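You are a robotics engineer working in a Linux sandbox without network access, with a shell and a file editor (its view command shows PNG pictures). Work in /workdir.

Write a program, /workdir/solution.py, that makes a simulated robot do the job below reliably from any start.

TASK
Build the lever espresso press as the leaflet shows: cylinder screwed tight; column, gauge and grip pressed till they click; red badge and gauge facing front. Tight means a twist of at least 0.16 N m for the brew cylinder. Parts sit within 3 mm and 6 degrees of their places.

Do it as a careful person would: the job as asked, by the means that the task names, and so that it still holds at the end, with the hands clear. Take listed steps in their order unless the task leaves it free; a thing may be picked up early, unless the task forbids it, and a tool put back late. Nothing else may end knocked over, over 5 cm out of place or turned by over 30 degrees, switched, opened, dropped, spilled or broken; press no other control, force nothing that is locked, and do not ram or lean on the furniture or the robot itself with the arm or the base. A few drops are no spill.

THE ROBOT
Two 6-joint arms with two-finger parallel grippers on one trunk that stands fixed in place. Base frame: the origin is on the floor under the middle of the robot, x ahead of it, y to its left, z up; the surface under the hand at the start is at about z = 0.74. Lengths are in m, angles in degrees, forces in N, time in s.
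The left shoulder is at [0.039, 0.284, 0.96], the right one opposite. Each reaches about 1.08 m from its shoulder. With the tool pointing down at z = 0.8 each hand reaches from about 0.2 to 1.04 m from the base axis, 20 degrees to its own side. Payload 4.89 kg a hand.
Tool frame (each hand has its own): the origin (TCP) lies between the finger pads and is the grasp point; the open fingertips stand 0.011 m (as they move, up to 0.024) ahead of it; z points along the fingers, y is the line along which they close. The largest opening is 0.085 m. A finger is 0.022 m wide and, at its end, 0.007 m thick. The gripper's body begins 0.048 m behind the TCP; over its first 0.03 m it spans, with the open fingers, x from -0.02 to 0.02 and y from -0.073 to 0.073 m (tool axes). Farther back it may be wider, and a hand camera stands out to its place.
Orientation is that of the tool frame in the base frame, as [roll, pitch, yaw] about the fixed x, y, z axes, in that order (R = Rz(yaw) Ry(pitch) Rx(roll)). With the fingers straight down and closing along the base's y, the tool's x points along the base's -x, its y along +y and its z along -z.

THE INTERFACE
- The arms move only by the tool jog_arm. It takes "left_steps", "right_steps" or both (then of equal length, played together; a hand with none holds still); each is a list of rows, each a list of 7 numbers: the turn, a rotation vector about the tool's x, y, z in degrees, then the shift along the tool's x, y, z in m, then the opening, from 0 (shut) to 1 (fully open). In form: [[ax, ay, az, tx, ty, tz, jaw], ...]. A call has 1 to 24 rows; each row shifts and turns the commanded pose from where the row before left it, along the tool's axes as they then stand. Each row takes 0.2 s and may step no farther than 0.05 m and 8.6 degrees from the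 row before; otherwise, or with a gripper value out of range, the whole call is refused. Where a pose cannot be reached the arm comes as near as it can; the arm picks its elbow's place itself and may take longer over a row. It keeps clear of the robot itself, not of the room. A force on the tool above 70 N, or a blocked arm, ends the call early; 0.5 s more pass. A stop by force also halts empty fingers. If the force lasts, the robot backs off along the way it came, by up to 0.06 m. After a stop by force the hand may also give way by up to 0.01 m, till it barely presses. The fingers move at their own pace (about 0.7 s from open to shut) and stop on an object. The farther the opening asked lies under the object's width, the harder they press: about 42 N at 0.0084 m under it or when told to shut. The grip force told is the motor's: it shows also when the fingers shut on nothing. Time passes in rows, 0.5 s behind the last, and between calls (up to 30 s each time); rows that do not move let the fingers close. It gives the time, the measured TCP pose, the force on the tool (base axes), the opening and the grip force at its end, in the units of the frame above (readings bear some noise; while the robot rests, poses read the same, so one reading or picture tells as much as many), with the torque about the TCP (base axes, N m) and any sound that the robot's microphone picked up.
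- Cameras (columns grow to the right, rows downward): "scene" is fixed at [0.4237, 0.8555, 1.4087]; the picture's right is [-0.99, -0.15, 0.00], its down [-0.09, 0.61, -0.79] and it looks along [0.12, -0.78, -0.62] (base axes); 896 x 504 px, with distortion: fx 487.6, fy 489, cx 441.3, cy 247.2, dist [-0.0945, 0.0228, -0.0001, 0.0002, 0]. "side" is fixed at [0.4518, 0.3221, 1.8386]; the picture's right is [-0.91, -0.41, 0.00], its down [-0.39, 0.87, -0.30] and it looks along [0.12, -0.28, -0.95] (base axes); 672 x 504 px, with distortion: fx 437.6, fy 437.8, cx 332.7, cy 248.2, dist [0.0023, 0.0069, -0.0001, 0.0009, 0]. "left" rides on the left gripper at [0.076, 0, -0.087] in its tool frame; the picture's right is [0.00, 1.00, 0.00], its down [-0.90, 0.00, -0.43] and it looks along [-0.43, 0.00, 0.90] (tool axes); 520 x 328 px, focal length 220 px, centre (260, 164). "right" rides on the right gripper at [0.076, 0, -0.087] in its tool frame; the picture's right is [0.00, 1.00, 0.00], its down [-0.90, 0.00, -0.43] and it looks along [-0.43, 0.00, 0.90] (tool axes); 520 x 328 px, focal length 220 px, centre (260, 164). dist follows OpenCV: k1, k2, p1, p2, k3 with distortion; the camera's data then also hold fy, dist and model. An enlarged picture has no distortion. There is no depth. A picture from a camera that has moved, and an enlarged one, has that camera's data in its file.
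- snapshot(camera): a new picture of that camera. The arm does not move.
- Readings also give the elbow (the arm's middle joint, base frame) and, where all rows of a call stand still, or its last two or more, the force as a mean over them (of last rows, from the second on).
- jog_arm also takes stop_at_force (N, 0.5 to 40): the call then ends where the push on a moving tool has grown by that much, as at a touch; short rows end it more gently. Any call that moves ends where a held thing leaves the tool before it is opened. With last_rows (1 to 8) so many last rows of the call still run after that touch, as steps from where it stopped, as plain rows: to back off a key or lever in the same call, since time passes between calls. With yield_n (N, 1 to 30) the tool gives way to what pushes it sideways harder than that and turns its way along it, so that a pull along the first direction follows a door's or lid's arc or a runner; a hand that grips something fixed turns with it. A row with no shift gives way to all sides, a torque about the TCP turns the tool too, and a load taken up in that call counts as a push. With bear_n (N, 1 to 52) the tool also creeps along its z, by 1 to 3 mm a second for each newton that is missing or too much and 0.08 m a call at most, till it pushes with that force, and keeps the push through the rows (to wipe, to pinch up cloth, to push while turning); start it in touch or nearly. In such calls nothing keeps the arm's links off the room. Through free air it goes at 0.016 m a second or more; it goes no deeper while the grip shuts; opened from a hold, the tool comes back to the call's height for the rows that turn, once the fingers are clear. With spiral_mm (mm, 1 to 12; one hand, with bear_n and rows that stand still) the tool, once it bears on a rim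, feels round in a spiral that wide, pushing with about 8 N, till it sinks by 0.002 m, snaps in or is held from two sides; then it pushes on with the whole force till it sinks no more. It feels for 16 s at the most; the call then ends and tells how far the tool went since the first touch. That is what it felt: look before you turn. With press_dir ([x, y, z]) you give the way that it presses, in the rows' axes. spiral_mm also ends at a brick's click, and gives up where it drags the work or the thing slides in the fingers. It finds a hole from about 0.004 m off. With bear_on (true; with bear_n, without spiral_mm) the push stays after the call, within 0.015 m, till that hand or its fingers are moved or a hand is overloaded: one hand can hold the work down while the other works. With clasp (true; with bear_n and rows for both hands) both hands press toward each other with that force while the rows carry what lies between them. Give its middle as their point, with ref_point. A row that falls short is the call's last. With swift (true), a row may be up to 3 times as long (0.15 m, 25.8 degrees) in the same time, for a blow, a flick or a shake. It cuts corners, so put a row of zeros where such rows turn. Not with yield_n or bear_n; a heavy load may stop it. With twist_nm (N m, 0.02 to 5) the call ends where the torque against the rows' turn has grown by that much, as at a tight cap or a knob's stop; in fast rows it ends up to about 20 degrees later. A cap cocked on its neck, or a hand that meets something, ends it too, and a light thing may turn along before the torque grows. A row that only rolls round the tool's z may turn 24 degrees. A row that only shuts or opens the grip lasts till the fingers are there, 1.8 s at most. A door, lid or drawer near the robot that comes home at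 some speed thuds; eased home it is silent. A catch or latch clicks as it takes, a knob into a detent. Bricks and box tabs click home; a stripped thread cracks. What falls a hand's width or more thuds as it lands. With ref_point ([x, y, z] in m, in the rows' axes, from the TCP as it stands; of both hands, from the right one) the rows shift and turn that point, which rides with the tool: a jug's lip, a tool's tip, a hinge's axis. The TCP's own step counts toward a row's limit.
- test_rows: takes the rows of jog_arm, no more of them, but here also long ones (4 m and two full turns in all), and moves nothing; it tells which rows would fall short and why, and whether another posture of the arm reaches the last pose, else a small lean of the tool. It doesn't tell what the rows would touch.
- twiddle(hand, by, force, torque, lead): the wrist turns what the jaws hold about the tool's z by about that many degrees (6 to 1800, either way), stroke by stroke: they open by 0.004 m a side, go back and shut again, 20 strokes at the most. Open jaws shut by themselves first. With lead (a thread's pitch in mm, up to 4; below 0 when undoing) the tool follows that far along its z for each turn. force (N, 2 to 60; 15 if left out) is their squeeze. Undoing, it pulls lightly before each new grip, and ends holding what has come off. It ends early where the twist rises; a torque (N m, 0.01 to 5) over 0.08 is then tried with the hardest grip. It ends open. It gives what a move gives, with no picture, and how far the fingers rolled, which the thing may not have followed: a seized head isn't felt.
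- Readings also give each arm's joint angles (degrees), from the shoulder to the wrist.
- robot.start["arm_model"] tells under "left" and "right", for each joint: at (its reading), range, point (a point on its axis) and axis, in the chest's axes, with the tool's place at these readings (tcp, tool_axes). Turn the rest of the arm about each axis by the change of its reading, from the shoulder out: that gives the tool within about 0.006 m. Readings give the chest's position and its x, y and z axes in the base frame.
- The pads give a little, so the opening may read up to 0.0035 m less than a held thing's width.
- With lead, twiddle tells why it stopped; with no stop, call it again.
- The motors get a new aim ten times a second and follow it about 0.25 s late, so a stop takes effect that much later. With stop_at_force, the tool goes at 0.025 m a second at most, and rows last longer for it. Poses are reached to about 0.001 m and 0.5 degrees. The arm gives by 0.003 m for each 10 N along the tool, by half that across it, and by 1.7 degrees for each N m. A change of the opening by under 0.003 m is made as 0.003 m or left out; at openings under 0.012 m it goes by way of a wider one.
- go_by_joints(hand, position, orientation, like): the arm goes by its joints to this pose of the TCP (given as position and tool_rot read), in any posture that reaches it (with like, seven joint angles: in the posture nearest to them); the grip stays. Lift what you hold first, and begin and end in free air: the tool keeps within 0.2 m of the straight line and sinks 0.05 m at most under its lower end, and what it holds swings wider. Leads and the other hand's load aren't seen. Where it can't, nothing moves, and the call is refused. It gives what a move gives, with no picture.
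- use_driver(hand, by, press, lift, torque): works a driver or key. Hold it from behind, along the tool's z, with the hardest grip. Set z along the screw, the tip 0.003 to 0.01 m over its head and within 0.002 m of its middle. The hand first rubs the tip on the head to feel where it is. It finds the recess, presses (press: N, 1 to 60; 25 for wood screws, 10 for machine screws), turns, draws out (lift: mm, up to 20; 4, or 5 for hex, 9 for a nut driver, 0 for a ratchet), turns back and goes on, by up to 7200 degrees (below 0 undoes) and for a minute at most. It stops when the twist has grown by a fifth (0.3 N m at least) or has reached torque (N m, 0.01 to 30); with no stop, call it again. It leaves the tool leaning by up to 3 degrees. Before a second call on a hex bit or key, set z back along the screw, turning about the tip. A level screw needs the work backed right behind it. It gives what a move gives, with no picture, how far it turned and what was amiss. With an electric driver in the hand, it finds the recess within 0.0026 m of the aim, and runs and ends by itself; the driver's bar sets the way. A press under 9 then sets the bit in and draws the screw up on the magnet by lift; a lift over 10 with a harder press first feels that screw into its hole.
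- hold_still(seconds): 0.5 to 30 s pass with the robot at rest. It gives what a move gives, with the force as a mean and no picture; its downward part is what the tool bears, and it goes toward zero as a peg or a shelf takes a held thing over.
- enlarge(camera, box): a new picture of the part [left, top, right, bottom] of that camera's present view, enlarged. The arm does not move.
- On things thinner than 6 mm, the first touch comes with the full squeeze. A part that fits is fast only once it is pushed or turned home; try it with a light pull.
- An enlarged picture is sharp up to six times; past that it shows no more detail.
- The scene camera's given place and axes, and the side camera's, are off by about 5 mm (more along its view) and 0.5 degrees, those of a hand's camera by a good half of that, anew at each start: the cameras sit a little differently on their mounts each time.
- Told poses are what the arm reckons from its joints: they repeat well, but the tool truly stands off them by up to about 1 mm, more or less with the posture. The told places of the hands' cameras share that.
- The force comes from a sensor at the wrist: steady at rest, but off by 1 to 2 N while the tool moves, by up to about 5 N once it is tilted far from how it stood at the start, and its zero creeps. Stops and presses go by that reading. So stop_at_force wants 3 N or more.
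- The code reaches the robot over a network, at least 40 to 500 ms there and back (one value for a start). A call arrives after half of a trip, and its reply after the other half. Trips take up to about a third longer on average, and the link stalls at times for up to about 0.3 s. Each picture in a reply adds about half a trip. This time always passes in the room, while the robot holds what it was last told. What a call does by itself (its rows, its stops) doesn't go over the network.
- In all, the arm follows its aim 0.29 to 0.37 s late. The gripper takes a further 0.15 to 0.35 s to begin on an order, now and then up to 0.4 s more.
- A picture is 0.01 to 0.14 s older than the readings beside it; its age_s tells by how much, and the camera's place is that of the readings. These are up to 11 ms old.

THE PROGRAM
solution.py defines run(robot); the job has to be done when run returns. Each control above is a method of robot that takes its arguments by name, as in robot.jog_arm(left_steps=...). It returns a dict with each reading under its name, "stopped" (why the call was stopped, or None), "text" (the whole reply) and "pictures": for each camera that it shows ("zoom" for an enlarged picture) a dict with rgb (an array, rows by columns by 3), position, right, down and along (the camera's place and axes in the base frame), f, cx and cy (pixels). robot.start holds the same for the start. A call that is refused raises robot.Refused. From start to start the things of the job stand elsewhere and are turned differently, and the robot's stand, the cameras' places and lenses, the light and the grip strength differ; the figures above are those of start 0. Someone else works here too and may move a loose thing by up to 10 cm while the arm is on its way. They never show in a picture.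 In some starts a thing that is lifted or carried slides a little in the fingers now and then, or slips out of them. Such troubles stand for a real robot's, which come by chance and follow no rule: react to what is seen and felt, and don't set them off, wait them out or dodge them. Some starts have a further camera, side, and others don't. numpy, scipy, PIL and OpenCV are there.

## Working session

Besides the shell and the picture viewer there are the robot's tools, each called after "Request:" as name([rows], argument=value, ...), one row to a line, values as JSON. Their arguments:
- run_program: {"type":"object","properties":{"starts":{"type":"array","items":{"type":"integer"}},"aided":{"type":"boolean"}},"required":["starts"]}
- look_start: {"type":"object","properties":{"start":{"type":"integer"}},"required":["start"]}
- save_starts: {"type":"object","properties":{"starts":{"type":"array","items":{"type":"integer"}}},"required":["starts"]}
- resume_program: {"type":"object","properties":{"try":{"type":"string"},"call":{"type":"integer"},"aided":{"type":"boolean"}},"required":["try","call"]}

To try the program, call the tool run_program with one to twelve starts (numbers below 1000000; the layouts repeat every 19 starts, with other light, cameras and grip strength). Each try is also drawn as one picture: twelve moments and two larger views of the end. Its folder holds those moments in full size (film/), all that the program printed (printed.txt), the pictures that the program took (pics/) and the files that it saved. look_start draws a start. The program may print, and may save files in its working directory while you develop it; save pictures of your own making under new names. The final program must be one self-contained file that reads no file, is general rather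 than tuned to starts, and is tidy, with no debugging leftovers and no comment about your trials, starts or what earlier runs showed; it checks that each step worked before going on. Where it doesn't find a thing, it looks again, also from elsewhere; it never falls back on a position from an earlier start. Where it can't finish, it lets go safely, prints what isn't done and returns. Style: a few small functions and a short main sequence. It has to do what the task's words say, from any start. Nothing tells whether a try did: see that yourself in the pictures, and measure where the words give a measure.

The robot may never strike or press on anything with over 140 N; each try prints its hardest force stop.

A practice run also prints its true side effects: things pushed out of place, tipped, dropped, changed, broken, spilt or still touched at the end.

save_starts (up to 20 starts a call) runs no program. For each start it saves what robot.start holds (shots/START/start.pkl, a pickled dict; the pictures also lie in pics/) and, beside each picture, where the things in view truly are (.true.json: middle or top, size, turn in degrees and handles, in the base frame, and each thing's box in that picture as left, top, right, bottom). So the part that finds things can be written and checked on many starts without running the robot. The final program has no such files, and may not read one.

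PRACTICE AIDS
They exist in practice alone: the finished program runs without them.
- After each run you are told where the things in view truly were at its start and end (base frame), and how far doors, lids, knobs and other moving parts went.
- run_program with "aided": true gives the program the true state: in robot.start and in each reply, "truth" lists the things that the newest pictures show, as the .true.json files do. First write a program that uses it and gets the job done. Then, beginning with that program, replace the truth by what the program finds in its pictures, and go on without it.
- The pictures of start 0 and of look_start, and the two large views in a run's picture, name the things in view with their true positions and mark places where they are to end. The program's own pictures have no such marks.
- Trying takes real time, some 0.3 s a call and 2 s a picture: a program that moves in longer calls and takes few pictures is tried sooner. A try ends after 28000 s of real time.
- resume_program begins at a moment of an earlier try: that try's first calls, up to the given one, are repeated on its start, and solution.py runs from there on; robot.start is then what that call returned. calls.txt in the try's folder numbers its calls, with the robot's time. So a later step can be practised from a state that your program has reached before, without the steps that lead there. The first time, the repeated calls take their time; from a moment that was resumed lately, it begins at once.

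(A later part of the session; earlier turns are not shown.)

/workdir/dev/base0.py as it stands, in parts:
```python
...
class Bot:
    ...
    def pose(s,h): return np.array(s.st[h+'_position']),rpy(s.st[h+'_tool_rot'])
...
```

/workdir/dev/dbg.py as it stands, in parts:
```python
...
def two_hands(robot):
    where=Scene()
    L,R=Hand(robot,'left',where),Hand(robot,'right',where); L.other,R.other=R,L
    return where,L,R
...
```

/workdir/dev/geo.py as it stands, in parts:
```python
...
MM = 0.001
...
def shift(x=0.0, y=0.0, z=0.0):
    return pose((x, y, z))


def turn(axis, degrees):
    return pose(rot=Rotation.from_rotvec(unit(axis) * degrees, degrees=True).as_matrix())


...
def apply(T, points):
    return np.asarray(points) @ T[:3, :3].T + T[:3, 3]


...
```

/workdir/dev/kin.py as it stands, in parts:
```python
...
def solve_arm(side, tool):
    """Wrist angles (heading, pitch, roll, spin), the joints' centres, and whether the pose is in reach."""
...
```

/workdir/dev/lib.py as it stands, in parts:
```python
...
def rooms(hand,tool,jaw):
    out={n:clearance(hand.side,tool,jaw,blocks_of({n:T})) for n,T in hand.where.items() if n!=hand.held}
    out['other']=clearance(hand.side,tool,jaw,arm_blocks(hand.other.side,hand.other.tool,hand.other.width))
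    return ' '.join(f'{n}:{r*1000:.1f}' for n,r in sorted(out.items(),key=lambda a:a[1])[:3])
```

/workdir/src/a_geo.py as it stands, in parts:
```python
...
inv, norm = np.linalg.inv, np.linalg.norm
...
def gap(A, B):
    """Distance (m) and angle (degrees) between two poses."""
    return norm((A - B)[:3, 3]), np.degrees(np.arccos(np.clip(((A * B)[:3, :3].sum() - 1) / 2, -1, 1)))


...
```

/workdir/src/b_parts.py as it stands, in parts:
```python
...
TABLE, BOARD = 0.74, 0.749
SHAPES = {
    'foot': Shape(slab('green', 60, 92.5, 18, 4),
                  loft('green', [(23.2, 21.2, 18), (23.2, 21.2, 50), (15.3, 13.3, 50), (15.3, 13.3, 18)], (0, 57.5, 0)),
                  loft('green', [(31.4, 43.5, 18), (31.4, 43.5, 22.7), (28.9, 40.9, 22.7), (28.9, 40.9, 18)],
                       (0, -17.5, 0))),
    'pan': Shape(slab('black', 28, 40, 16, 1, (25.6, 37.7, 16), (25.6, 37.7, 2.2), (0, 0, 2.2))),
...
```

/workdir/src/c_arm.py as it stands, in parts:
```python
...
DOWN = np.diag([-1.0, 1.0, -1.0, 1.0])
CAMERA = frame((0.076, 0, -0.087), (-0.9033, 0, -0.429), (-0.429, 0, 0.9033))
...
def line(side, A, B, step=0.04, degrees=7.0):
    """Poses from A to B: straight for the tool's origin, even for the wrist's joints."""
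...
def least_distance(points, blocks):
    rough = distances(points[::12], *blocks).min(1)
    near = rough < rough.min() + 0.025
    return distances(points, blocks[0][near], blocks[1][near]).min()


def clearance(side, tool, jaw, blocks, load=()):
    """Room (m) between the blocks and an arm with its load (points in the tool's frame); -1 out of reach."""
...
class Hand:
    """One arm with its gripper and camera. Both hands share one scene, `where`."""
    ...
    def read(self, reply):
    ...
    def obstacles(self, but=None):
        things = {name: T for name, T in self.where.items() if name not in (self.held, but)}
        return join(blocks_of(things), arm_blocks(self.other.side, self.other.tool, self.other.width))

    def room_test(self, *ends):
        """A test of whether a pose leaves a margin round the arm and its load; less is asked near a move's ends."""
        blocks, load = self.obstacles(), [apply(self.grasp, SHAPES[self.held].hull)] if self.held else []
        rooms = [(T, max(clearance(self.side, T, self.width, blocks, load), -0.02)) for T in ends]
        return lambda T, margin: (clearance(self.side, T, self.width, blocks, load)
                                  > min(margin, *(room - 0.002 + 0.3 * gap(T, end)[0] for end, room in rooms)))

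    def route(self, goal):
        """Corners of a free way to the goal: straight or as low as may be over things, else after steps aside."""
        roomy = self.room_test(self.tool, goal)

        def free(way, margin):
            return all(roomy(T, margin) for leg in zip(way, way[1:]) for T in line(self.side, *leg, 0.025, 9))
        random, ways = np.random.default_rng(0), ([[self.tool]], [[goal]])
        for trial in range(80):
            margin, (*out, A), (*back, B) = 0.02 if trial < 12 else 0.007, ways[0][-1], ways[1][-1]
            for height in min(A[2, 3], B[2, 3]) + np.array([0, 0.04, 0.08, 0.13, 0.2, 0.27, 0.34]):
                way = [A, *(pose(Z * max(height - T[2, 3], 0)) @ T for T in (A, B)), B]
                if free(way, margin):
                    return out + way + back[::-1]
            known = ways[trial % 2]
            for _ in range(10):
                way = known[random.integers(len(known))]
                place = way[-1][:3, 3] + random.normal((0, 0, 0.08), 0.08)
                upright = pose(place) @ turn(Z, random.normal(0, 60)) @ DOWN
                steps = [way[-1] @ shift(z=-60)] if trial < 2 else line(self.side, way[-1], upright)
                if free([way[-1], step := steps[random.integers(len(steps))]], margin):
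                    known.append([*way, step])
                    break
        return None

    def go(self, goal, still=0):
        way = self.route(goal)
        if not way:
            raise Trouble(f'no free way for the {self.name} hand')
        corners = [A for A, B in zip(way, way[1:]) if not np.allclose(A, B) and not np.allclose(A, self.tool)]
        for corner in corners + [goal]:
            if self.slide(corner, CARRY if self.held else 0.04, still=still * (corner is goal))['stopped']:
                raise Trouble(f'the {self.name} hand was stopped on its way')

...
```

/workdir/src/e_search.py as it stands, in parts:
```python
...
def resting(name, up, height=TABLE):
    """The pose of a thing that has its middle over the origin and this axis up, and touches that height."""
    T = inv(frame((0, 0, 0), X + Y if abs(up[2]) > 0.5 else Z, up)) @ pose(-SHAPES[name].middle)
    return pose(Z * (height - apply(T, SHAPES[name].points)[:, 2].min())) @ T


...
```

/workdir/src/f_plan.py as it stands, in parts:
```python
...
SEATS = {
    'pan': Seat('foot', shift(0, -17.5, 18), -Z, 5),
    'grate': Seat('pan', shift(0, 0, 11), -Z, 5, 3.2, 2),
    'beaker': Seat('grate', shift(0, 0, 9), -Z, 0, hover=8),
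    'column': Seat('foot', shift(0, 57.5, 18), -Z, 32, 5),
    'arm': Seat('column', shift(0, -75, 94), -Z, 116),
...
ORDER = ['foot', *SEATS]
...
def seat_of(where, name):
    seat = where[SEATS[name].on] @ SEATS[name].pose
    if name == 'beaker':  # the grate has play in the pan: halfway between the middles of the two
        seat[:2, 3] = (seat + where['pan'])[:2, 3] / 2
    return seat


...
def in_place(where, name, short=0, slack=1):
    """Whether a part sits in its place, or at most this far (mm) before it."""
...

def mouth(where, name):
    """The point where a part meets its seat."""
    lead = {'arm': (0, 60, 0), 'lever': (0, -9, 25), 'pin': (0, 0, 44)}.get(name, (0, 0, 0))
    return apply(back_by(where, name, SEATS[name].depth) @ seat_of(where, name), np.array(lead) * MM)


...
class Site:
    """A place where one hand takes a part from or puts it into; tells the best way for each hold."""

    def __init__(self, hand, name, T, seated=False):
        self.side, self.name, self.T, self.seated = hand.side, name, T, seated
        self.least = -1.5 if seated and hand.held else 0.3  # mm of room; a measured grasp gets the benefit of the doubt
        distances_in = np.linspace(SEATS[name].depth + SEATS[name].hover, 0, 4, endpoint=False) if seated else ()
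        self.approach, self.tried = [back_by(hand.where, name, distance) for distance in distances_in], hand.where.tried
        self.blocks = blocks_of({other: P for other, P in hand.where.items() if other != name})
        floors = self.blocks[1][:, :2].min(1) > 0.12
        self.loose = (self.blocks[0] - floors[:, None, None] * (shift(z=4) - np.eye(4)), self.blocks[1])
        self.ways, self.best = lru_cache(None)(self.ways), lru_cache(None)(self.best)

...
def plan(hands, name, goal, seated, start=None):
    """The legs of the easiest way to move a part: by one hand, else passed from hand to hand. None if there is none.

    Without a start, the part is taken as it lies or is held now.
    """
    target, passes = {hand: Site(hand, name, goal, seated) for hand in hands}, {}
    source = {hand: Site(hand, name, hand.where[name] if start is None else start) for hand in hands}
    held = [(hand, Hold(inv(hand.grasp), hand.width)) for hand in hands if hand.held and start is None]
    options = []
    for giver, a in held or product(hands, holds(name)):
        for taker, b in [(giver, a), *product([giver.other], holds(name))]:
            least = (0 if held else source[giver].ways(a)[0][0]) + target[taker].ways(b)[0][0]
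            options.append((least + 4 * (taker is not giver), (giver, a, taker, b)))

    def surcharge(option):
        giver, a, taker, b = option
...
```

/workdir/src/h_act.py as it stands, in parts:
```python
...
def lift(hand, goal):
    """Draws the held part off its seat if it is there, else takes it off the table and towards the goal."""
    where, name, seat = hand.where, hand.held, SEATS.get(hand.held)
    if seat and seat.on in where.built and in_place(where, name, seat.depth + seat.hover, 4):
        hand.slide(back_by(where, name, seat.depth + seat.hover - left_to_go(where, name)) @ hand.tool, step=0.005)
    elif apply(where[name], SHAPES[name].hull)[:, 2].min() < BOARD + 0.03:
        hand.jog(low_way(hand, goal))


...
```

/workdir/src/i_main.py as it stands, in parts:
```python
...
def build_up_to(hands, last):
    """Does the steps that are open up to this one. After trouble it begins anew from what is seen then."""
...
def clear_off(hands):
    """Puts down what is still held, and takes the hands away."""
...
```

```bash
cd /workdir && export OMP_NUM_THREADS=1 OPENBLAS_NUM_THREADS=1 && cat > dev/bk.py <<'E'
"""offline dry run of re-seating the beaker in a built press: python3 dev/bk.py [run ...]"""
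exec(open('dev/lib.py').read())
class Dry:
    class Refused(Exception): pass
    def __init__(s,state): s.start=s.st=dict(state); s.rows=0; s.calls=0; s.least=(9,'')
    def jog_arm(s,**kw):
        s.calls+=1; stopped=None
        for hand in s.hands:
            h=hand.name
            R=Rotation.from_euler('xyz',s.st[h+'_tool_rot'],degrees=True); p=np.array(s.st[h+'_position'])
            for r in kw.get(h+'_steps',[]):
                assert np.linalg.norm(r[:3])<8.6 and np.linalg.norm(r[3:6])<.05,r
                p=p+R.apply(r[3:6]); R=R*Rotation.from_rotvec(r[:3],degrees=True); s.rows+=1
                w=s.st[h+'_grip_width']=r[6]*.085 if r[6] else .0508
                T=pose(p,R.as_matrix())
                if hand.held and 'stop_at_force' in kw:
                    load=[apply(hand.grasp,SHAPES[hand.held].hull)]
                    if least_distance(apply(T,load[0]),hand.obstacles())<-0.3*MM: stopped='force'; break
                load=[apply(hand.grasp,SHAPES[hand.held].hull)] if hand.held else []
                c=clearance(hand.side,T,w*1000,hand.obstacles(but='beaker'),load)
                if c<s.least[0]: s.least=(c,f'call {s.calls} held {hand.held} {rooms(hand,T,w*1000)}')
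            s.st[h+'_tool_rot']=R.as_euler('xyz',degrees=True); s.st[h+'_position']=p
        return dict(s.st,stopped=stopped,text='')
shoot=lambda *a:1; fit=lambda *a:([.8]*3,); find_near=lambda *a:(.8,.8); back_to_front=lambda *a:False; best_fit=lambda *a:0; polish=lambda *a:(.8,)
said=[]
def LOG(msg,*a,**k):
    if msg.startswith('plan'): said.append(msg)
_print=print
def print(*a): said.append(str(a[0]))
rng=np.random.default_rng(int(os.environ.get('SEED',0)))
for run in sys.argv[1:]:
    for case in os.environ.get('CASES','4 8 14 22 up side').split():
        calls,w,hs,state,truth=pickle.load(open(f'runs/{run}/state_review.pkl','rb'))
        rb=Dry(state); where,L,R=two_hands(rb); hands=rb.hands=(L,R); where.update(w); where.built=[n for n in ORDER if n!='beaker']
        for h,d in zip(hands,hs): h.__dict__.update(d)
        a=rng.uniform(0,360)
        if case.isdigit(): where['beaker']=pose(apply(turn(Z,a),X*int(case)*MM))@seat_of(where,'beaker')
        else: where['beaker']=pose(where['foot'][:3,3]*(1,1,0)+(rng.uniform(-.05,.05),rng.choice([-1,1])*rng.uniform(.1,.13),0))@turn(Z,a)@resting('beaker',Z if case=='up' else Y,BOARD)
        said.clear(); t=time.time()
        try: build_up_to(hands,ORDER[-1]); ok='OK'
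        except Trouble as e: ok='FAILED'
        clear_off(hands)
        _print(run,case,ok,f'{time.time()-t:.0f}s rows {rb.rows} least {rb.least[0]*1000:.1f} {rb.least[1]} homes {[round(min(gap(h.tool,H)[0] for H in h.homes),2) for h in hands]}',said[:5],flush=True)
E
python3 - <<'E'
import re
p='/workdir/src/c_arm.py'; s=open(p).read()
old="""                steps = [way[-1] @ shift(z=-60)] if trial < 2 else line(self.side, way[-1], upright)
"""
new="""                backs = [way[-1] @ shift(z=-60), pose(way[-1][:3, 2] * (-0.11, -0.11, 0)) @ way[-1]]
                steps = backs if trial < 2 else line(self.side, way[-1], upright)
"""
assert old in s
open('/tmp/c_arm_new.py','w').write(s.replace(old,new))
E
CASES="4 14 up" timeout 550 python3 dev/bk.py 044_start61
```

```text
Traceback (most recent call last):
  File "/workdir/dev/bk.py", line 40, in <module>
    try: build_up_to(hands,ORDER[-1]); ok='OK'
         ~~~~~~~~~~~^^^^^^^^^^^^^^^^^
  File "<string>", line 1883, in build_up_to
  File "<string>", line 1850, in assemble
  File "<string>", line 1607, in find
  File "<string>", line 1475, in locate
  File "<string>", line 1458, in inspect
  File "<string>", line 1448, in views_of
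  File "<string>", line 707, in look
AttributeError: 'int' object has no attribute 'told'
```

```bash
cd /workdir && export OMP_NUM_THREADS=1 OPENBLAS_NUM_THREADS=1 && rm -rf bak/src_044 && cp -r src bak/src_044 && python3 - <<'E'
p='/workdir/dev/bk.py'; s=open(p).read()
s=s.replace("shoot=lambda *a:1;","import types\nshoot=lambda h,*a:types.SimpleNamespace(told=h.tool@CAMERA);")
open(p,'w').write(s)
p='/workdir/src/c_arm.py'; s=open(p).read()
old="""        random, ways = np.random.default_rng(0), ([[self.tool]], [[goal]])
"""
new="""
        def way_out(T):
            back = pose(T[:3, 2] * (-0.12, -0.12, 0)) @ T  # level, for a load that is under something
            return [T, back] if self.held and not roomy(shift(z=25) @ T, 0) and free([T, back], 0.002) else [T]
        random, ways = np.random.default_rng(0), ([way_out(self.tool)], [way_out(goal)])
"""
assert old in s
open(p,'w').write(s.replace(old,new))
p='/workdir/src/h_act.py'; s=open(p).read()
old="in_place(where, name, seat.depth + seat.hover, 4)"
assert old in s
open(p,'w').write(s.replace(old,"in_place(where, name, seat.depth + seat.hover, 10)"))
p='/workdir/src/f_plan.py'; s=open(p).read()
open(p,'w').write(s.replace("0, hover=8)","0, hover=6)"))
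E
timeout 550 python3 dev/bk.py 044_start61
```

```text
044_start61 4 OK 4s rows 256 least -0.0 call 27 held beaker arm:5.3 basket:11.2 cylinder:12.0 homes [np.float64(0.0), np.float64(0.0)] ['plan left(60,60)']
044_start61 8 OK 3s rows 169 least -0.0 call 20 held beaker arm:5.3 basket:11.2 cylinder:12.0 homes [np.float64(0.0), np.float64(0.0)] ['plan left(60,60)']
044_start61 14 OK 5s rows 252 least -2.3 call 20 held beaker arm:-2.3 basket:-0.1 column:9.4 homes [np.float64(0.0), np.float64(0.0)] ['plan left(60,60)']
044_start61 22 OK 9s rows 229 least -0.0 call 28 held beaker arm:12.4 grate:13.5 basket:16.5 homes [np.float64(0.0), np.float64(0.0)] ['plan left(60,60)']
044_start61 up OK 4s rows 203 least -0.1 call 11 held beaker table:3.7 frame board:21.9 arm:25.2 homes [np.float64(0.0), np.float64(0.0)] ['plan left(60,60)']
044_start61 side OK 76s rows 768 least -3.0 call 86 held beaker frame board:7.9 table:16.9 foot:172.9 homes [np.float64(0.0), np.float64(0.0)] ['plan left(21,75)', 'Trouble: no free way for the left hand.', 'plan left(21,75)', 'Trouble: no free way for the left hand.', 'plan left(21,75)']
```

```bash
cd /workdir && export OMP_NUM_THREADS=1 OPENBLAS_NUM_THREADS=1 && python3 - <<'E'
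p='/workdir/dev/bk.py'; s=open(p).read()
s=s.replace("s.least=(c,f'call {s.calls} held","s.least=(c,f'{[f.name for f in traceback.extract_stack()[3:-2]]} held")
s=s.replace("def print(*a): said.append(str(a[0]))","def print(*a): said.append(str(a[0])+str([f.name for f in traceback.extract_tb(sys.exc_info()[2])[1:]]))")
s=s.replace("[round(min(gap(h.tool,H)[0] for H in h.homes),2) for h in hands]","[float(round(min(gap(h.tool,H)[0] for H in h.homes),2)) for h in hands]")
open(p,'w').write(s)
E
timeout 550 python3 dev/bk.py 044_start61
```

```text
044_start61 4 OK 4s rows 256 least -0.0 ['bring', 'insert', 'slide'] held beaker arm:5.3 basket:11.2 cylinder:12.0 homes [0.0, 0.0] ['plan left(60,60)']
044_start61 8 OK 3s rows 169 least -0.0 ['bring', 'insert', 'slide'] held beaker arm:5.3 basket:11.2 cylinder:12.0 homes [0.0, 0.0] ['plan left(60,60)']
044_start61 14 OK 6s rows 252 least -2.3 ['bring', 'take', 'fetch', 'lift', 'slide'] held beaker arm:-2.3 basket:-0.1 column:9.4 homes [0.0, 0.0] ['plan left(60,60)']
044_start61 22 OK 10s rows 229 least -0.0 ['bring', 'insert', 'slide'] held beaker arm:12.4 grate:13.5 basket:16.5 homes [0.0, 0.0] ['plan left(60,60)']
044_start61 up OK 5s rows 203 least -0.1 ['bring', 'take', 'fetch', 'lift'] held beaker table:3.7 frame board:21.9 arm:25.2 homes [0.0, 0.0] ['plan left(60,60)']
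044_start61 side OK 83s rows 768 least -3.0 ['bring', 'take', 'fetch', 'lift'] held beaker frame board:7.9 table:16.9 foot:172.9 homes [0.0, 0.0] ['plan left(21,75)', "Trouble: no free way for the left hand.['assemble', 'bring', 'line_up', 'go']", 'plan left(21,75)', "Trouble: no free way for the left hand.['assemble', 'bring', 'line_up', 'go']", 'plan left(21,75)']
```

```bash
cd /workdir && export OMP_NUM_THREADS=1 OPENBLAS_NUM_THREADS=1 && python3 - <<'E'
p='/workdir/src/f_plan.py'; s=open(p).read()
old='''def mouth(where, name):'''
new='''def near_seat(where, name):
    """Whether a part is about in its place, or on its way in."""
    seat = SEATS.get(name)
    return bool(seat) and seat.on in where.built and in_place(where, name, seat.depth + seat.hover, 10)


def mouth(where, name):'''
s=s.replace(old,new)
old='''    target, passes = {hand: Site(hand, name, goal, seated) for hand in hands}, {}
    source = {hand: Site(hand, name, hand.where[name] if start is None else start) for hand in hands}
'''
new='''    where, passes = hands[0].where, {}
    origin = (where[name], near_seat(where, name)) if start is None else (start, False)
    source, target = ({hand: Site(hand, name, *site) for hand in hands} for site in (origin, (goal, seated)))
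'''
assert old in s
s=s.replace(old,new)
s=s.replace("def __init__(self, hand, name, T, seated=False):","def __init__(self, hand, name, T, seated):")
open(p,'w').write(s)
p='/workdir/src/h_act.py'; s=open(p).read()
old="    if seat and seat.on in where.built and in_place(where, name, seat.depth + seat.hover, 10):\n"
assert old in s
open(p,'w').write(s.replace(old,"    if near_seat(where, name):\n"))
E
grep -n "Site(" src/*.py dev/*.py
cat > /tmp/dbg_route.py <<'E'
src=open('dev/bk.py').read()
src=src.replace("rng=np.random","""_route=Hand.route
def route(self,goal):
    w=_route(self,goal)
    if w is None and self.held:
        load=[apply(self.grasp,SHAPES[self.held].hull)]
        _print('tool',self.tool[:3,3],self.tool[:3,2],np.degrees(solve_arm(self.side,self.tool)[0]),'goal',goal[:3,3],goal[:3,2],goal[:3,0],np.degrees(solve_arm(self.side,goal)[0]))
        for d in np.arange(0,.13,.02):
            T=pose(goal[:3,2]*(-d,-d,0))@goal; _print(d,clearance(self.side,T,self.width,self.obstacles(),load)*1000,rooms(self,T,self.width))
        sys.exit()
    return w
Hand.route=route
rng=np.random""")
exec(src)
E
timeout 550 python3 /tmp/dbg_route.py 044_start61
```

```text
src/f_plan.py:260:    source, target = ({hand: Site(hand, name, *site) for hand in hands} for site in (origin, (goal, seated)))
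dev/t.py:6:    print(np.round(h.pose[:3,3]*1000),np.round(h.pose[:3,2],2),h.width,h.cost,*[f'{Site(hand,name,where[name]).best(h)[0]:.1f} {Site(hand,name,drop_off(where,name),True).best(h)[0]:.1f} |' for hand in (L,R)])
dev/why.py:21:        S=Site(hand,name,T,seated); ok=[]; bad=[]
044_start61 4 OK 5s rows 256 least -0.0 ['assemble', 'bring', 'insert', 'slide'] held beaker arm:5.3 basket:11.2 cylinder:12.0 homes [0.0, 0.0] ['plan left(60,60)']
044_start61 8 OK 5s rows 188 least -0.0 ['assemble', 'bring', 'insert', 'slide'] held beaker arm:5.3 basket:11.2 cylinder:12.0 homes [0.0, 0.0] ['plan left(60,60)']
044_start61 14 OK 5s rows 210 least -0.4 ['assemble', 'bring', 'let_go', 'set_jaw'] held None table:-0.4 beaker:5.5 foot:14.0 homes [0.0, 0.0] ['plan left(75,75)']
044_start61 22 OK 11s rows 229 least -0.0 ['assemble', 'bring', 'insert', 'slide'] held beaker arm:12.4 grate:13.5 basket:16.5 homes [0.0, 0.0] ['plan left(60,60)']
044_start61 up OK 5s rows 203 least -0.1 ['assemble', 'bring', 'take', 'fetch', 'lift'] held beaker table:3.7 frame board:21.9 arm:25.2 homes [0.0, 0.0] ['plan left(60,60)']
tool [0.6  0.18 0.81] [-0.31  0.18 -0.93] [-13.3   20.25   6.04 -61.9 ] goal [0.55 0.05 0.82] [ 0.63 -0.73 -0.26] [-0.17  0.2  -0.97] [-10.1  -70.91 -37.49 -12.2 ]
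0.0 5.9994440618760905 table:6.6 arm:8.4 basket:10.6
0.02 5.984869277370439 table:6.6 basket:14.8 arm:17.0
0.04 5.970294492864814 table:6.6 basket:21.2 arm:21.8
0.06 5.955719708359231 table:6.7 arm:29.3 grate:33.7
0.08 -1000.0 table:-1000.0 leaflet:-1000.0 foot:-1000.0
0.1 -1000.0 table:-1000.0 leaflet:-1000.0 foot:-1000.0
0.12 -1000.0 table:-1000.0 leaflet:-1000.0 foot:-1000.0
```

```bash
cd /workdir && export OMP_NUM_THREADS=1 OPENBLAS_NUM_THREADS=1 && python3 - <<'E'
p='/workdir/src/c_arm.py'; s=open(p).read()
a=s.index("    def route(self, goal):"); b=s.index("    def go(self, goal, still=0):")
new='''    def free(self, way, roomy, margin):
        return all(roomy(T, margin) for leg in zip(way, way[1:]) for T in line(self.side, *leg, 0.025, 9))

    def way_out(self, T, roomy):
        """This pose and, if the load is under something there, a level step back from it."""
        covered = self.held and not roomy(shift(z=25) @ T, 0)
        ways = ([T, pose(T[:3, 2] * (-back, -back, 0)) @ T] for back in (0.12, 0.09, 0.06))
        return next((way for way in ways if covered and self.free(way, roomy, 0.002)), [T])

    def route(self, goal):
        """Corners of a free way to the goal: straight or as low as may be over things, else after steps aside."""
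        roomy, random = self.room_test(self.tool, goal), np.random.default_rng(0)
        ways = [self.way_out(self.tool, roomy)], [self.way_out(goal, roomy)]
        for trial in range(80):
            margin, (*out, A), (*back, B) = 0.02 if trial < 12 else 0.007, ways[0][-1], ways[1][-1]
            for height in min(A[2, 3], B[2, 3]) + np.array([0, 0.04, 0.08, 0.13, 0.2, 0.27, 0.34]):
                way = [A, *(pose(Z * max(height - T[2, 3], 0)) @ T for T in (A, B)), B]
                if self.free(way, roomy, margin):
                    return out + way + back[::-1]
            known = ways[trial % 2]
            for _ in range(10):
                way = known[random.integers(len(known))]
                place = way[-1][:3, 3] + random.normal((0, 0, 0.08), 0.08)
                upright = pose(place) @ turn(Z, random.normal(0, 60)) @ DOWN
                steps = [way[-1] @ shift(z=-60)] if trial < 2 else line(self.side, way[-1], upright)
                if self.free([way[-1], step := steps[random.integers(len(steps))]], roomy, margin):
                    known.append([*way, step])
                    break
        return None

'''
open(p,'w').write(s[:a]+new+s[b:])
E
(timeout 560 python3 dev/bk.py 044_start61 031_start31 031_start33 031_start35 032_start34 > /tmp/b1.txt 2>&1 &) ; SEED=1 timeout 560 python3 dev/bk.py 032_start36 032_start37 032_start38 033_start39 033_start40 > /tmp/b2.txt 2>&1; sleep 5; cut -c1-330 /tmp/b1.txt /tmp/b2.txt
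```

```text
044_start61 4 OK 4s rows 256 least -0.0 ['bring', 'insert', 'slide'] held beaker arm:5.3 basket:11.2 cylinder:12.0 homes [0.0, 0.0] ['plan left(60,60)']
044_start61 8 OK 5s rows 188 least -0.0 ['bring', 'insert', 'slide'] held beaker arm:5.3 basket:11.2 cylinder:12.0 homes [0.0, 0.0] ['plan left(60,60)']
044_start61 14 OK 6s rows 242 least -0.4 ['bring', 'let_go', 'set_jaw'] held None table:-0.4 beaker:5.5 foot:14.0 homes [0.0, 0.0] ['plan left(75,75)']
044_start61 22 OK 11s rows 229 least -0.0 ['bring', 'insert', 'slide'] held beaker arm:12.4 grate:13.5 basket:16.5 homes [0.0, 0.0] ['plan left(60,60)']
044_start61 up OK 5s rows 203 least -0.1 ['bring', 'take', 'fetch', 'lift'] held beaker table:3.7 frame board:21.9 arm:25.2 homes [0.0, 0.0] ['plan left(60,60)']
044_start61 side OK 8s rows 255 least -0.4 ['bring', 'let_go', 'set_jaw'] held None table:-0.4 beaker:5.5 foot:14.0 homes [0.0, 0.0] ['plan left(21,75)']
031_start31 4 OK 7s rows 245 least -0.0 ['bring', 'insert', 'slide'] held beaker arm:5.6 basket:11.2 cylinder:12.5 homes [0.0, 0.0] ['plan left(60,60)']
031_start31 8 OK 8s rows 231 least -0.0 ['bring', 'insert', 'slide'] held beaker arm:12.9 grate:13.4 pan:15.8 homes [0.0, 0.0] ['plan left(60,60)']
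031_start31 14 OK 9s rows 236 least -0.0 ['bring', 'insert', 'slide'] held beaker arm:12.9 grate:13.4 pan:15.8 homes [0.0, 0.0] ['plan left(60,60)']
031_start31 22 OK 5s rows 238 least -0.0 ['bring', 'insert', 'slide'] held beaker arm:5.6 basket:11.2 cylinder:12.5 homes [0.0, 0.0] ['plan left(60,60)']
031_start31 up OK 70s rows 566 least -2.9 ['bring', 'take', 'fetch', 'lift'] held beaker frame board:19.0 table:27.9 foot:108.4 homes [0.0, 0.0] ['plan right(60,60)', "Trouble: no free way for the right hand.['assemble', 'bring', 'line_up', 'go']", 'plan right(60,60)', "Trouble: no free way for the right hand.['assemble', 'bring
031_start31 side OK 7s rows 216 least -1.9 ['bring', 'line_up', 'go', 'slide'] held beaker grip:-1.9 sleeve:21.7 cylinder:22.2 homes [0.0, 0.0] ['plan left(41,60)']
031_start33 4 OK 10s rows 287 least 0.0 ['bring', 'insert', 'slide'] held beaker arm:6.0 basket:11.5 cylinder:12.1 homes [0.0, 0.0] ['plan left(60,60)']
031_start33 8 OK 8s rows 252 least 0.0 ['bring', 'insert', 'slide'] held beaker arm:6.0 basket:11.5 cylinder:12.1 homes [0.0, 0.0] ['plan left(60,60)']
031_start33 14 OK 12s rows 243 least 0.0 ['bring', 'insert', 'slide'] held beaker arm:6.0 basket:11.5 cylinder:12.1 homes [0.0, 0.0] ['plan left(60,60)']
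031_start33 22 OK 5s rows 198 least 0.0 ['bring', 'insert', 'slide'] held beaker arm:6.0 basket:11.5 cylinder:12.1 homes [0.0, 0.0] ['plan left(60,60)']
031_start33 up OK 6s rows 246 least -1.5 ['bring', 'take', 'fetch', 'lift'] held beaker pin:-1.5 column:8.6 lever:16.9 homes [0.0, 0.0] ['plan left(60,60)']
031_start33 side OK 5s rows 202 least 0.0 ['bring', 'insert', 'slide'] held beaker arm:6.0 basket:11.5 cylinder:12.1 homes [0.0, 0.0] ['plan left(33,60)']
031_start35 4 OK 8s rows 295 least -0.0 ['bring', 'insert', 'slide'] held beaker arm:5.6 basket:10.6 cylinder:12.7 homes [0.0, 0.0] ['plan left(60,60)']
031_start35 8 OK 6s rows 241 least -0.0 ['bring', 'insert', 'slide'] held beaker arm:5.6 basket:10.6 cylinder:12.7 homes [0.0, 0.0] ['plan left(60,60)']
031_start35 14 OK 3s rows 195 least -0.0 ['bring', 'insert', 'slide'] held beaker arm:5.6 basket:10.6 cylinder:12.7 homes [0.0, 0.0] ['plan left(60,60)']
031_start35 22 OK 5s rows 204 least -0.0 ['bring', 'insert', 'slide'] held beaker arm:5.6 basket:10.6 cylinder:12.7 homes [0.0, 0.0] ['plan left(60,60)']
031_start35 up OK 4s rows 195 least -0.0 ['bring', 'insert', 'slide'] held beaker arm:5.6 basket:10.6 cylinder:12.7 homes [0.0, 0.0] ['plan left(60,60)']
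031_start35 side OK 13s rows 255 least -0.8 ['bring', 'take', 'fetch', 'lift'] held beaker gauge:-0.8 arm:14.7 sleeve:32.0 homes [0.48, 0.0] ['plan right(30,60)']
032_start34 4 OK 4s rows 204 least 0.0 ['bring', 'insert', 'slide'] held beaker arm:6.1 basket:11.8 cylinder:13.0 homes [0.0, 0.0] ['plan left(60,60)']
032_start34 8 OK 6s rows 195 least 0.0 ['bring', 'insert', 'slide'] held beaker arm:13.2 grate:13.4 pan:17.1 homes [0.0, 0.0] ['plan left(60,60)']
032_start34 14 OK 3s rows 163 least 0.0 ['bring', 'insert', 'slide'] held beaker arm:6.1 basket:11.8 cylinder:13.0 homes [0.0, 0.0] ['plan left(60,60)']
032_start34 22 FAILED 73s rows 976 least 3.1 ['bring', 'take', 'fetch', 'lift', 'slide'] held beaker arm:10.0 basket:12.5 grip:15.3 homes [0.49, 0.0] ['plan left(60,60)', "Trouble: no free way for the left hand.['assemble', 'bring', 'line_up', 'go']", 'plan left(60,60)', "Trouble: no free way for the left hand.['assemble', 'brin
032_start34 up OK 6s rows 260 least -1.4 ['bring', 'take', 'fetch', 'lift'] held beaker arm:-1.4 lever board:10.3 gauge:11.6 homes [0.0, 0.0] ['plan right(60,60)']
032_start34 side OK 3s rows 171 least 0.0 ['bring', 'insert', 'slide'] held beaker arm:6.1 basket:11.8 cylinder:13.0 homes [0.0, 0.0] ['plan left(30,60)']
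032_start36 4 OK 4s rows 225 least 0.0 ['bring', 'insert', 'slide'] held beaker arm:6.2 basket:11.8 cylinder:12.9 homes [0.0, 0.0] ['plan left(60,60)']
032_start36 8 OK 9s rows 192 least 0.0 ['bring', 'insert', 'slide'] held beaker arm:13.1 grate:13.4 basket:17.4 homes [0.0, 0.0] ['plan left(60,60)']
032_start36 14 OK 4s rows 204 least 0.0 ['bring', 'insert', 'slide'] held beaker arm:6.2 basket:11.8 cylinder:12.9 homes [0.0, 0.0] ['plan left(60,60)']
032_start36 22 FAILED 112s rows 674 least 20.2 ['find', 'locate', 'inspect', 'views_of', 'look', 'stand', 'set_jaw'] held None pin:20.2 column:34.4 lever:43.4 homes [0.0, 0.0] ["Trouble: no way to handle the beaker.['assemble', 'bring', 'take']", "Trouble: no way to handle the beaker.['assemble', 'bring', 'take']", "Trouble: no 
032_start36 up OK 5s rows 251 least 0.0 ['bring', 'insert', 'slide'] held beaker arm:6.2 basket:11.8 cylinder:12.9 homes [0.0, 0.0] ['plan left(60,60)']
032_start36 side OK 9s rows 301 least -0.3 ['bring', 'insert', 'slide'] held beaker arm:6.4 grip:9.4 basket:11.2 homes [0.0, 0.0] ['plan left(15,49) right(49,60)']
032_start37 4 OK 3s rows 145 least -0.0 ['bring', 'insert', 'slide'] held beaker arm:6.1 basket:11.1 cylinder:12.7 homes [0.0, 0.0] ['plan left(60,60)']
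032_start37 8 OK 3s rows 162 least -0.0 ['bring', 'insert', 'slide'] held beaker arm:6.1 basket:11.1 cylinder:12.7 homes [0.0, 0.0] ['plan left(60,60)']
032_start37 14 OK 6s rows 242 least -0.0 ['bring', 'insert', 'slide'] held beaker table:5.9 arm:14.4 basket:15.8 homes [0.0, 0.0] ['plan left(75,75)']
032_start37 22 OK 3s rows 167 least -0.0 ['bring', 'insert', 'slide'] held beaker arm:6.1 basket:11.1 cylinder:12.7 homes [0.0, 0.0] ['plan left(60,60)']
032_start37 up OK 4s rows 231 least -1.2 ['bring', 'take', 'fetch', 'lift'] held beaker gauge:-1.2 grip:-0.6 arm:8.7 homes [0.0, 0.0] ['plan left(60,60)']
032_start37 side OK 7s rows 261 least -0.3 ['bring', 'insert', 'slide'] held beaker arm:6.3 basket:11.1 cylinder:12.8 homes [0.0, 0.0] ['plan right(21,49) left(49,60)']
032_start38 4 OK 9s rows 257 least -0.0 ['bring', 'insert', 'slide'] held beaker arm:5.9 grip:9.9 basket:11.7 homes [0.0, 0.0] ['plan left(60,60)']
032_start38 8 FAILED 57s rows 632 least -2.5 ['set_jaw'] held None table:-2.5 beaker:5.5 foot:6.7 homes [0.0, 0.0] ['plan left(75,75)', "Trouble: no free way for the left hand.['assemble', 'bring', 'line_up', 'go']", 'plan left(75,75)', "Trouble: no free way for the left hand.['assemble', 'bring', 'line_up', 'go']", 'plan left(7
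032_start38 14 FAILED 49s rows 654 least -2.8 ['set_jaw'] held None table:-2.8 beaker:5.5 arm:6.5 homes [0.0, 0.0] ['plan left(75,75)', "Trouble: no free way for the left hand.['assemble', 'bring', 'line_up', 'go']", 'plan left(75,75)', "Trouble: no free way for the left hand.['assemble', 'bring', 'line_up', 'go']", 'plan left(7
032_start38 22 OK 7s rows 284 least -0.0 ['bring', 'insert', 'slide'] held beaker arm:5.9 grip:9.9 basket:11.7 homes [0.0, 0.0] ['plan left(60,60)']
032_start38 up OK 8s rows 218 least -0.0 ['bring', 'insert', 'slide'] held beaker arm:5.9 grip:9.9 basket:11.7 homes [0.0, 0.0] ['plan left(60,60)']
032_start38 side OK 4s rows 250 least -0.0 ['bring', 'insert', 'slide'] held beaker arm:5.9 grip:9.9 basket:11.7 homes [0.0, 0.0] ['plan right(30,60)']
033_start39 4 OK 8s rows 276 least -0.0 ['bring', 'insert', 'slide'] held beaker arm:6.1 basket:11.4 cylinder:12.9 homes [0.0, 0.0] ['plan left(60,60)']
033_start39 8 OK 7s rows 257 least -0.0 ['bring', 'insert', 'slide'] held beaker arm:6.1 basket:11.4 cylinder:12.9 homes [0.0, 0.0] ['plan left(60,60)']
033_start39 14 OK 7s rows 265 least -0.0 ['bring', 'insert', 'slide'] held beaker table:11.7 arm:14.9 basket:15.7 homes [0.0, 0.0] ['plan left(75,75)']
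033_start39 22 OK 6s rows 223 least -0.0 ['bring', 'insert', 'slide'] held beaker arm:13.2 grate:13.5 basket:16.8 homes [0.0, 0.0] ['plan left(60,60)']
033_start39 up OK 4s rows 218 least -0.0 ['bring', 'insert', 'slide'] held beaker arm:6.1 basket:11.4 cylinder:12.9 homes [0.0, 0.0] ['plan left(60,60)']
033_start39 side OK 7s rows 227 least -0.0 ['bring', 'insert', 'slide'] held beaker table:5.0 arm:14.4 basket:15.6 homes [0.0, 0.0] ['plan right(33,75)']
033_start40 4 OK 5s rows 239 least 0.0 ['bring', 'insert', 'slide'] held beaker arm:6.6 basket:11.5 cylinder:12.8 homes [0.0, 0.0] ['plan left(60,60)']
033_start40 8 OK 3s rows 185 least 0.0 ['bring', 'insert', 'slide'] held beaker arm:6.6 basket:11.5 cylinder:12.8 homes [0.0, 0.0] ['plan left(60,60)']
033_start40 14 OK 3s rows 185 least 0.0 ['bring', 'insert', 'slide'] held beaker arm:6.6 basket:11.5 cylinder:12.8 homes [0.0, 0.0] ['plan left(60,60)']
033_start40 22 OK 4s rows 325 least 0.0 ['bring', 'insert', 'slide'] held beaker grip:4.7 arm:6.2 basket:10.9 homes [0.0, 0.0] ['plan right(60,60)']
033_start40 up OK 4s rows 255 least 0.0 ['bring', 'insert', 'slide'] held beaker grip:4.7 arm:6.2 basket:10.9 homes [0.0, 0.0] ['plan right(60,60)']
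033_start40 side OK 3s rows 216 least 0.0 ['bring', 'insert', 'slide'] held beaker arm:6.3 basket:11.4 cylinder:13.0 homes [0.0, 0.0] ['plan left(30,60)']
```

```bash
cd /workdir && export OMP_NUM_THREADS=1 OPENBLAS_NUM_THREADS=1 && cat > /tmp/dbg_route.py <<'E'
src=open('dev/bk.py').read()
src=src.replace("rng=np.random","""_route=Hand.route
class Out(BaseException): pass
def route(self,goal):
    w=_route(self,goal)
    if w is None and self.held:
        load=[apply(self.grasp,SHAPES[self.held].hull)]
        for E in (self.tool,goal):
          _print('end',E[:3,3],E[:3,2],E[:3,0],np.degrees(solve_arm(self.side,E)[0]), len(self.way_out(E,self.room_test(self.tool,goal))))
          for d in np.arange(0,.13,.03):
            T=pose(E[:3,2]*(-d,-d,0))@E; _print('   ',d,round(clearance(self.side,T,self.width,self.obstacles(),load)*1000,1),rooms(self,T,self.width))
        raise Out()
    return w
Hand.route=route
rng=np.random""").replace("        except Trouble as e: ok='FAILED'\n","        except Trouble as e: ok='FAILED'\n        except Out: _print(run,case,'NO WAY'); continue\n")
exec(src)
E
(CASES="5 8 8 11 14 14 18 18" SEED=3 timeout 560 python3 /tmp/dbg_route.py 032_start38 032_start34 034_start45 > /tmp/b1.txt 2>&1 &) ; CASES="5 8 8 11 14 14 18 18" SEED=4 timeout 560 python3 /tmp/dbg_route.py 033_start44 034_start46 034_start47 > /tmp/b2.txt 2>&1; sleep 20; grep -v " OK " /tmp/b1.txt /tmp/b2.txt | cut -c1-250; grep -c " OK " /tmp/b?.txt
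```

```text
/tmp/b1.txt:end [0.51 0.03 0.83] [ 0.84  0.22 -0.49] [-0.48 -0.12 -0.87] [-45.49 -41.33  48.98  40.44] 1
/tmp/b1.txt:    0.0 3.9 grip:3.9 arm:6.2 basket:10.9
/tmp/b1.txt:    0.03 6.2 grip:10.1 table:16.8 leaflet:16.8
/tmp/b1.txt:    0.06 2.0 table:2.0 leaflet:2.0 foot:2.0
/tmp/b1.txt:    0.09 -5.8 table:-5.8 leaflet:-5.8 foot:-5.8
/tmp/b1.txt:    0.12 -4.0 table:-4.0 leaflet:-4.0 foot:-4.0
/tmp/b1.txt:end [0.52 0.04 0.83] [ 0.61 -0.61 -0.5 ] [-0.34  0.36 -0.87] [-16.06 -56.65 -24.95 -16.08] 2
/tmp/b1.txt:    0.0 2.1 arm:2.1 basket:8.1 cylinder:12.6
/tmp/b1.txt:    0.03 6.0 arm:16.8 basket:18.0 grate:28.0
/tmp/b1.txt:    0.06 6.1 arm:28.7 basket:31.4 grate:31.6
/tmp/b1.txt:    0.09 14.0 frame board:29.5 table:37.9 leaflet:39.0
/tmp/b1.txt:    0.12 20.3 table:20.3 leaflet:20.3 foot:20.3
/tmp/b1.txt:032_start34 11 NO WAY
/tmp/b2.txt:end [ 0.6  -0.11  0.82] [ 0.83  0.5  -0.26] [-0.22 -0.13 -0.97] [  9.63 -74.05  20.92   5.84] 1
/tmp/b2.txt:    0.0 6.0 table:6.4 basket:6.8 arm:6.9
/tmp/b2.txt:    0.03 6.1 table:6.5 basket:14.1 arm:18.1
/tmp/b2.txt:    0.06 -1000.0 table:-1000.0 leaflet:-1000.0 foot:-1000.0
/tmp/b2.txt:    0.09 -1000.0 table:-1000.0 leaflet:-1000.0 foot:-1000.0
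/tmp/b2.txt:    0.12 -1000.0 table:-1000.0 leaflet:-1000.0 foot:-1000.0
/tmp/b2.txt:end [ 0.59 -0.08  0.82] [ 0.97  0.02 -0.26] [-0.26 -0.01 -0.97] [ 30.7  -73.04 -28.29  -8.28] 2
/tmp/b2.txt:    0.0 6.0 table:8.2 arm:9.6 basket:10.3
/tmp/b2.txt:    0.03 6.1 basket:17.1 arm:20.6 grate:29.6
/tmp/b2.txt:    0.06 6.1 arm:30.7 grate:31.3 basket:34.0
/tmp/b2.txt:    0.09 13.3 table:13.3 leaflet:13.3 foot:13.3
/tmp/b2.txt:    0.12 -15.5 table:-15.5 leaflet:-15.5 foot:-15.5
/tmp/b2.txt:033_start44 18 NO WAY
/tmp/b1.txt:23
/tmp/b2.txt:23
```

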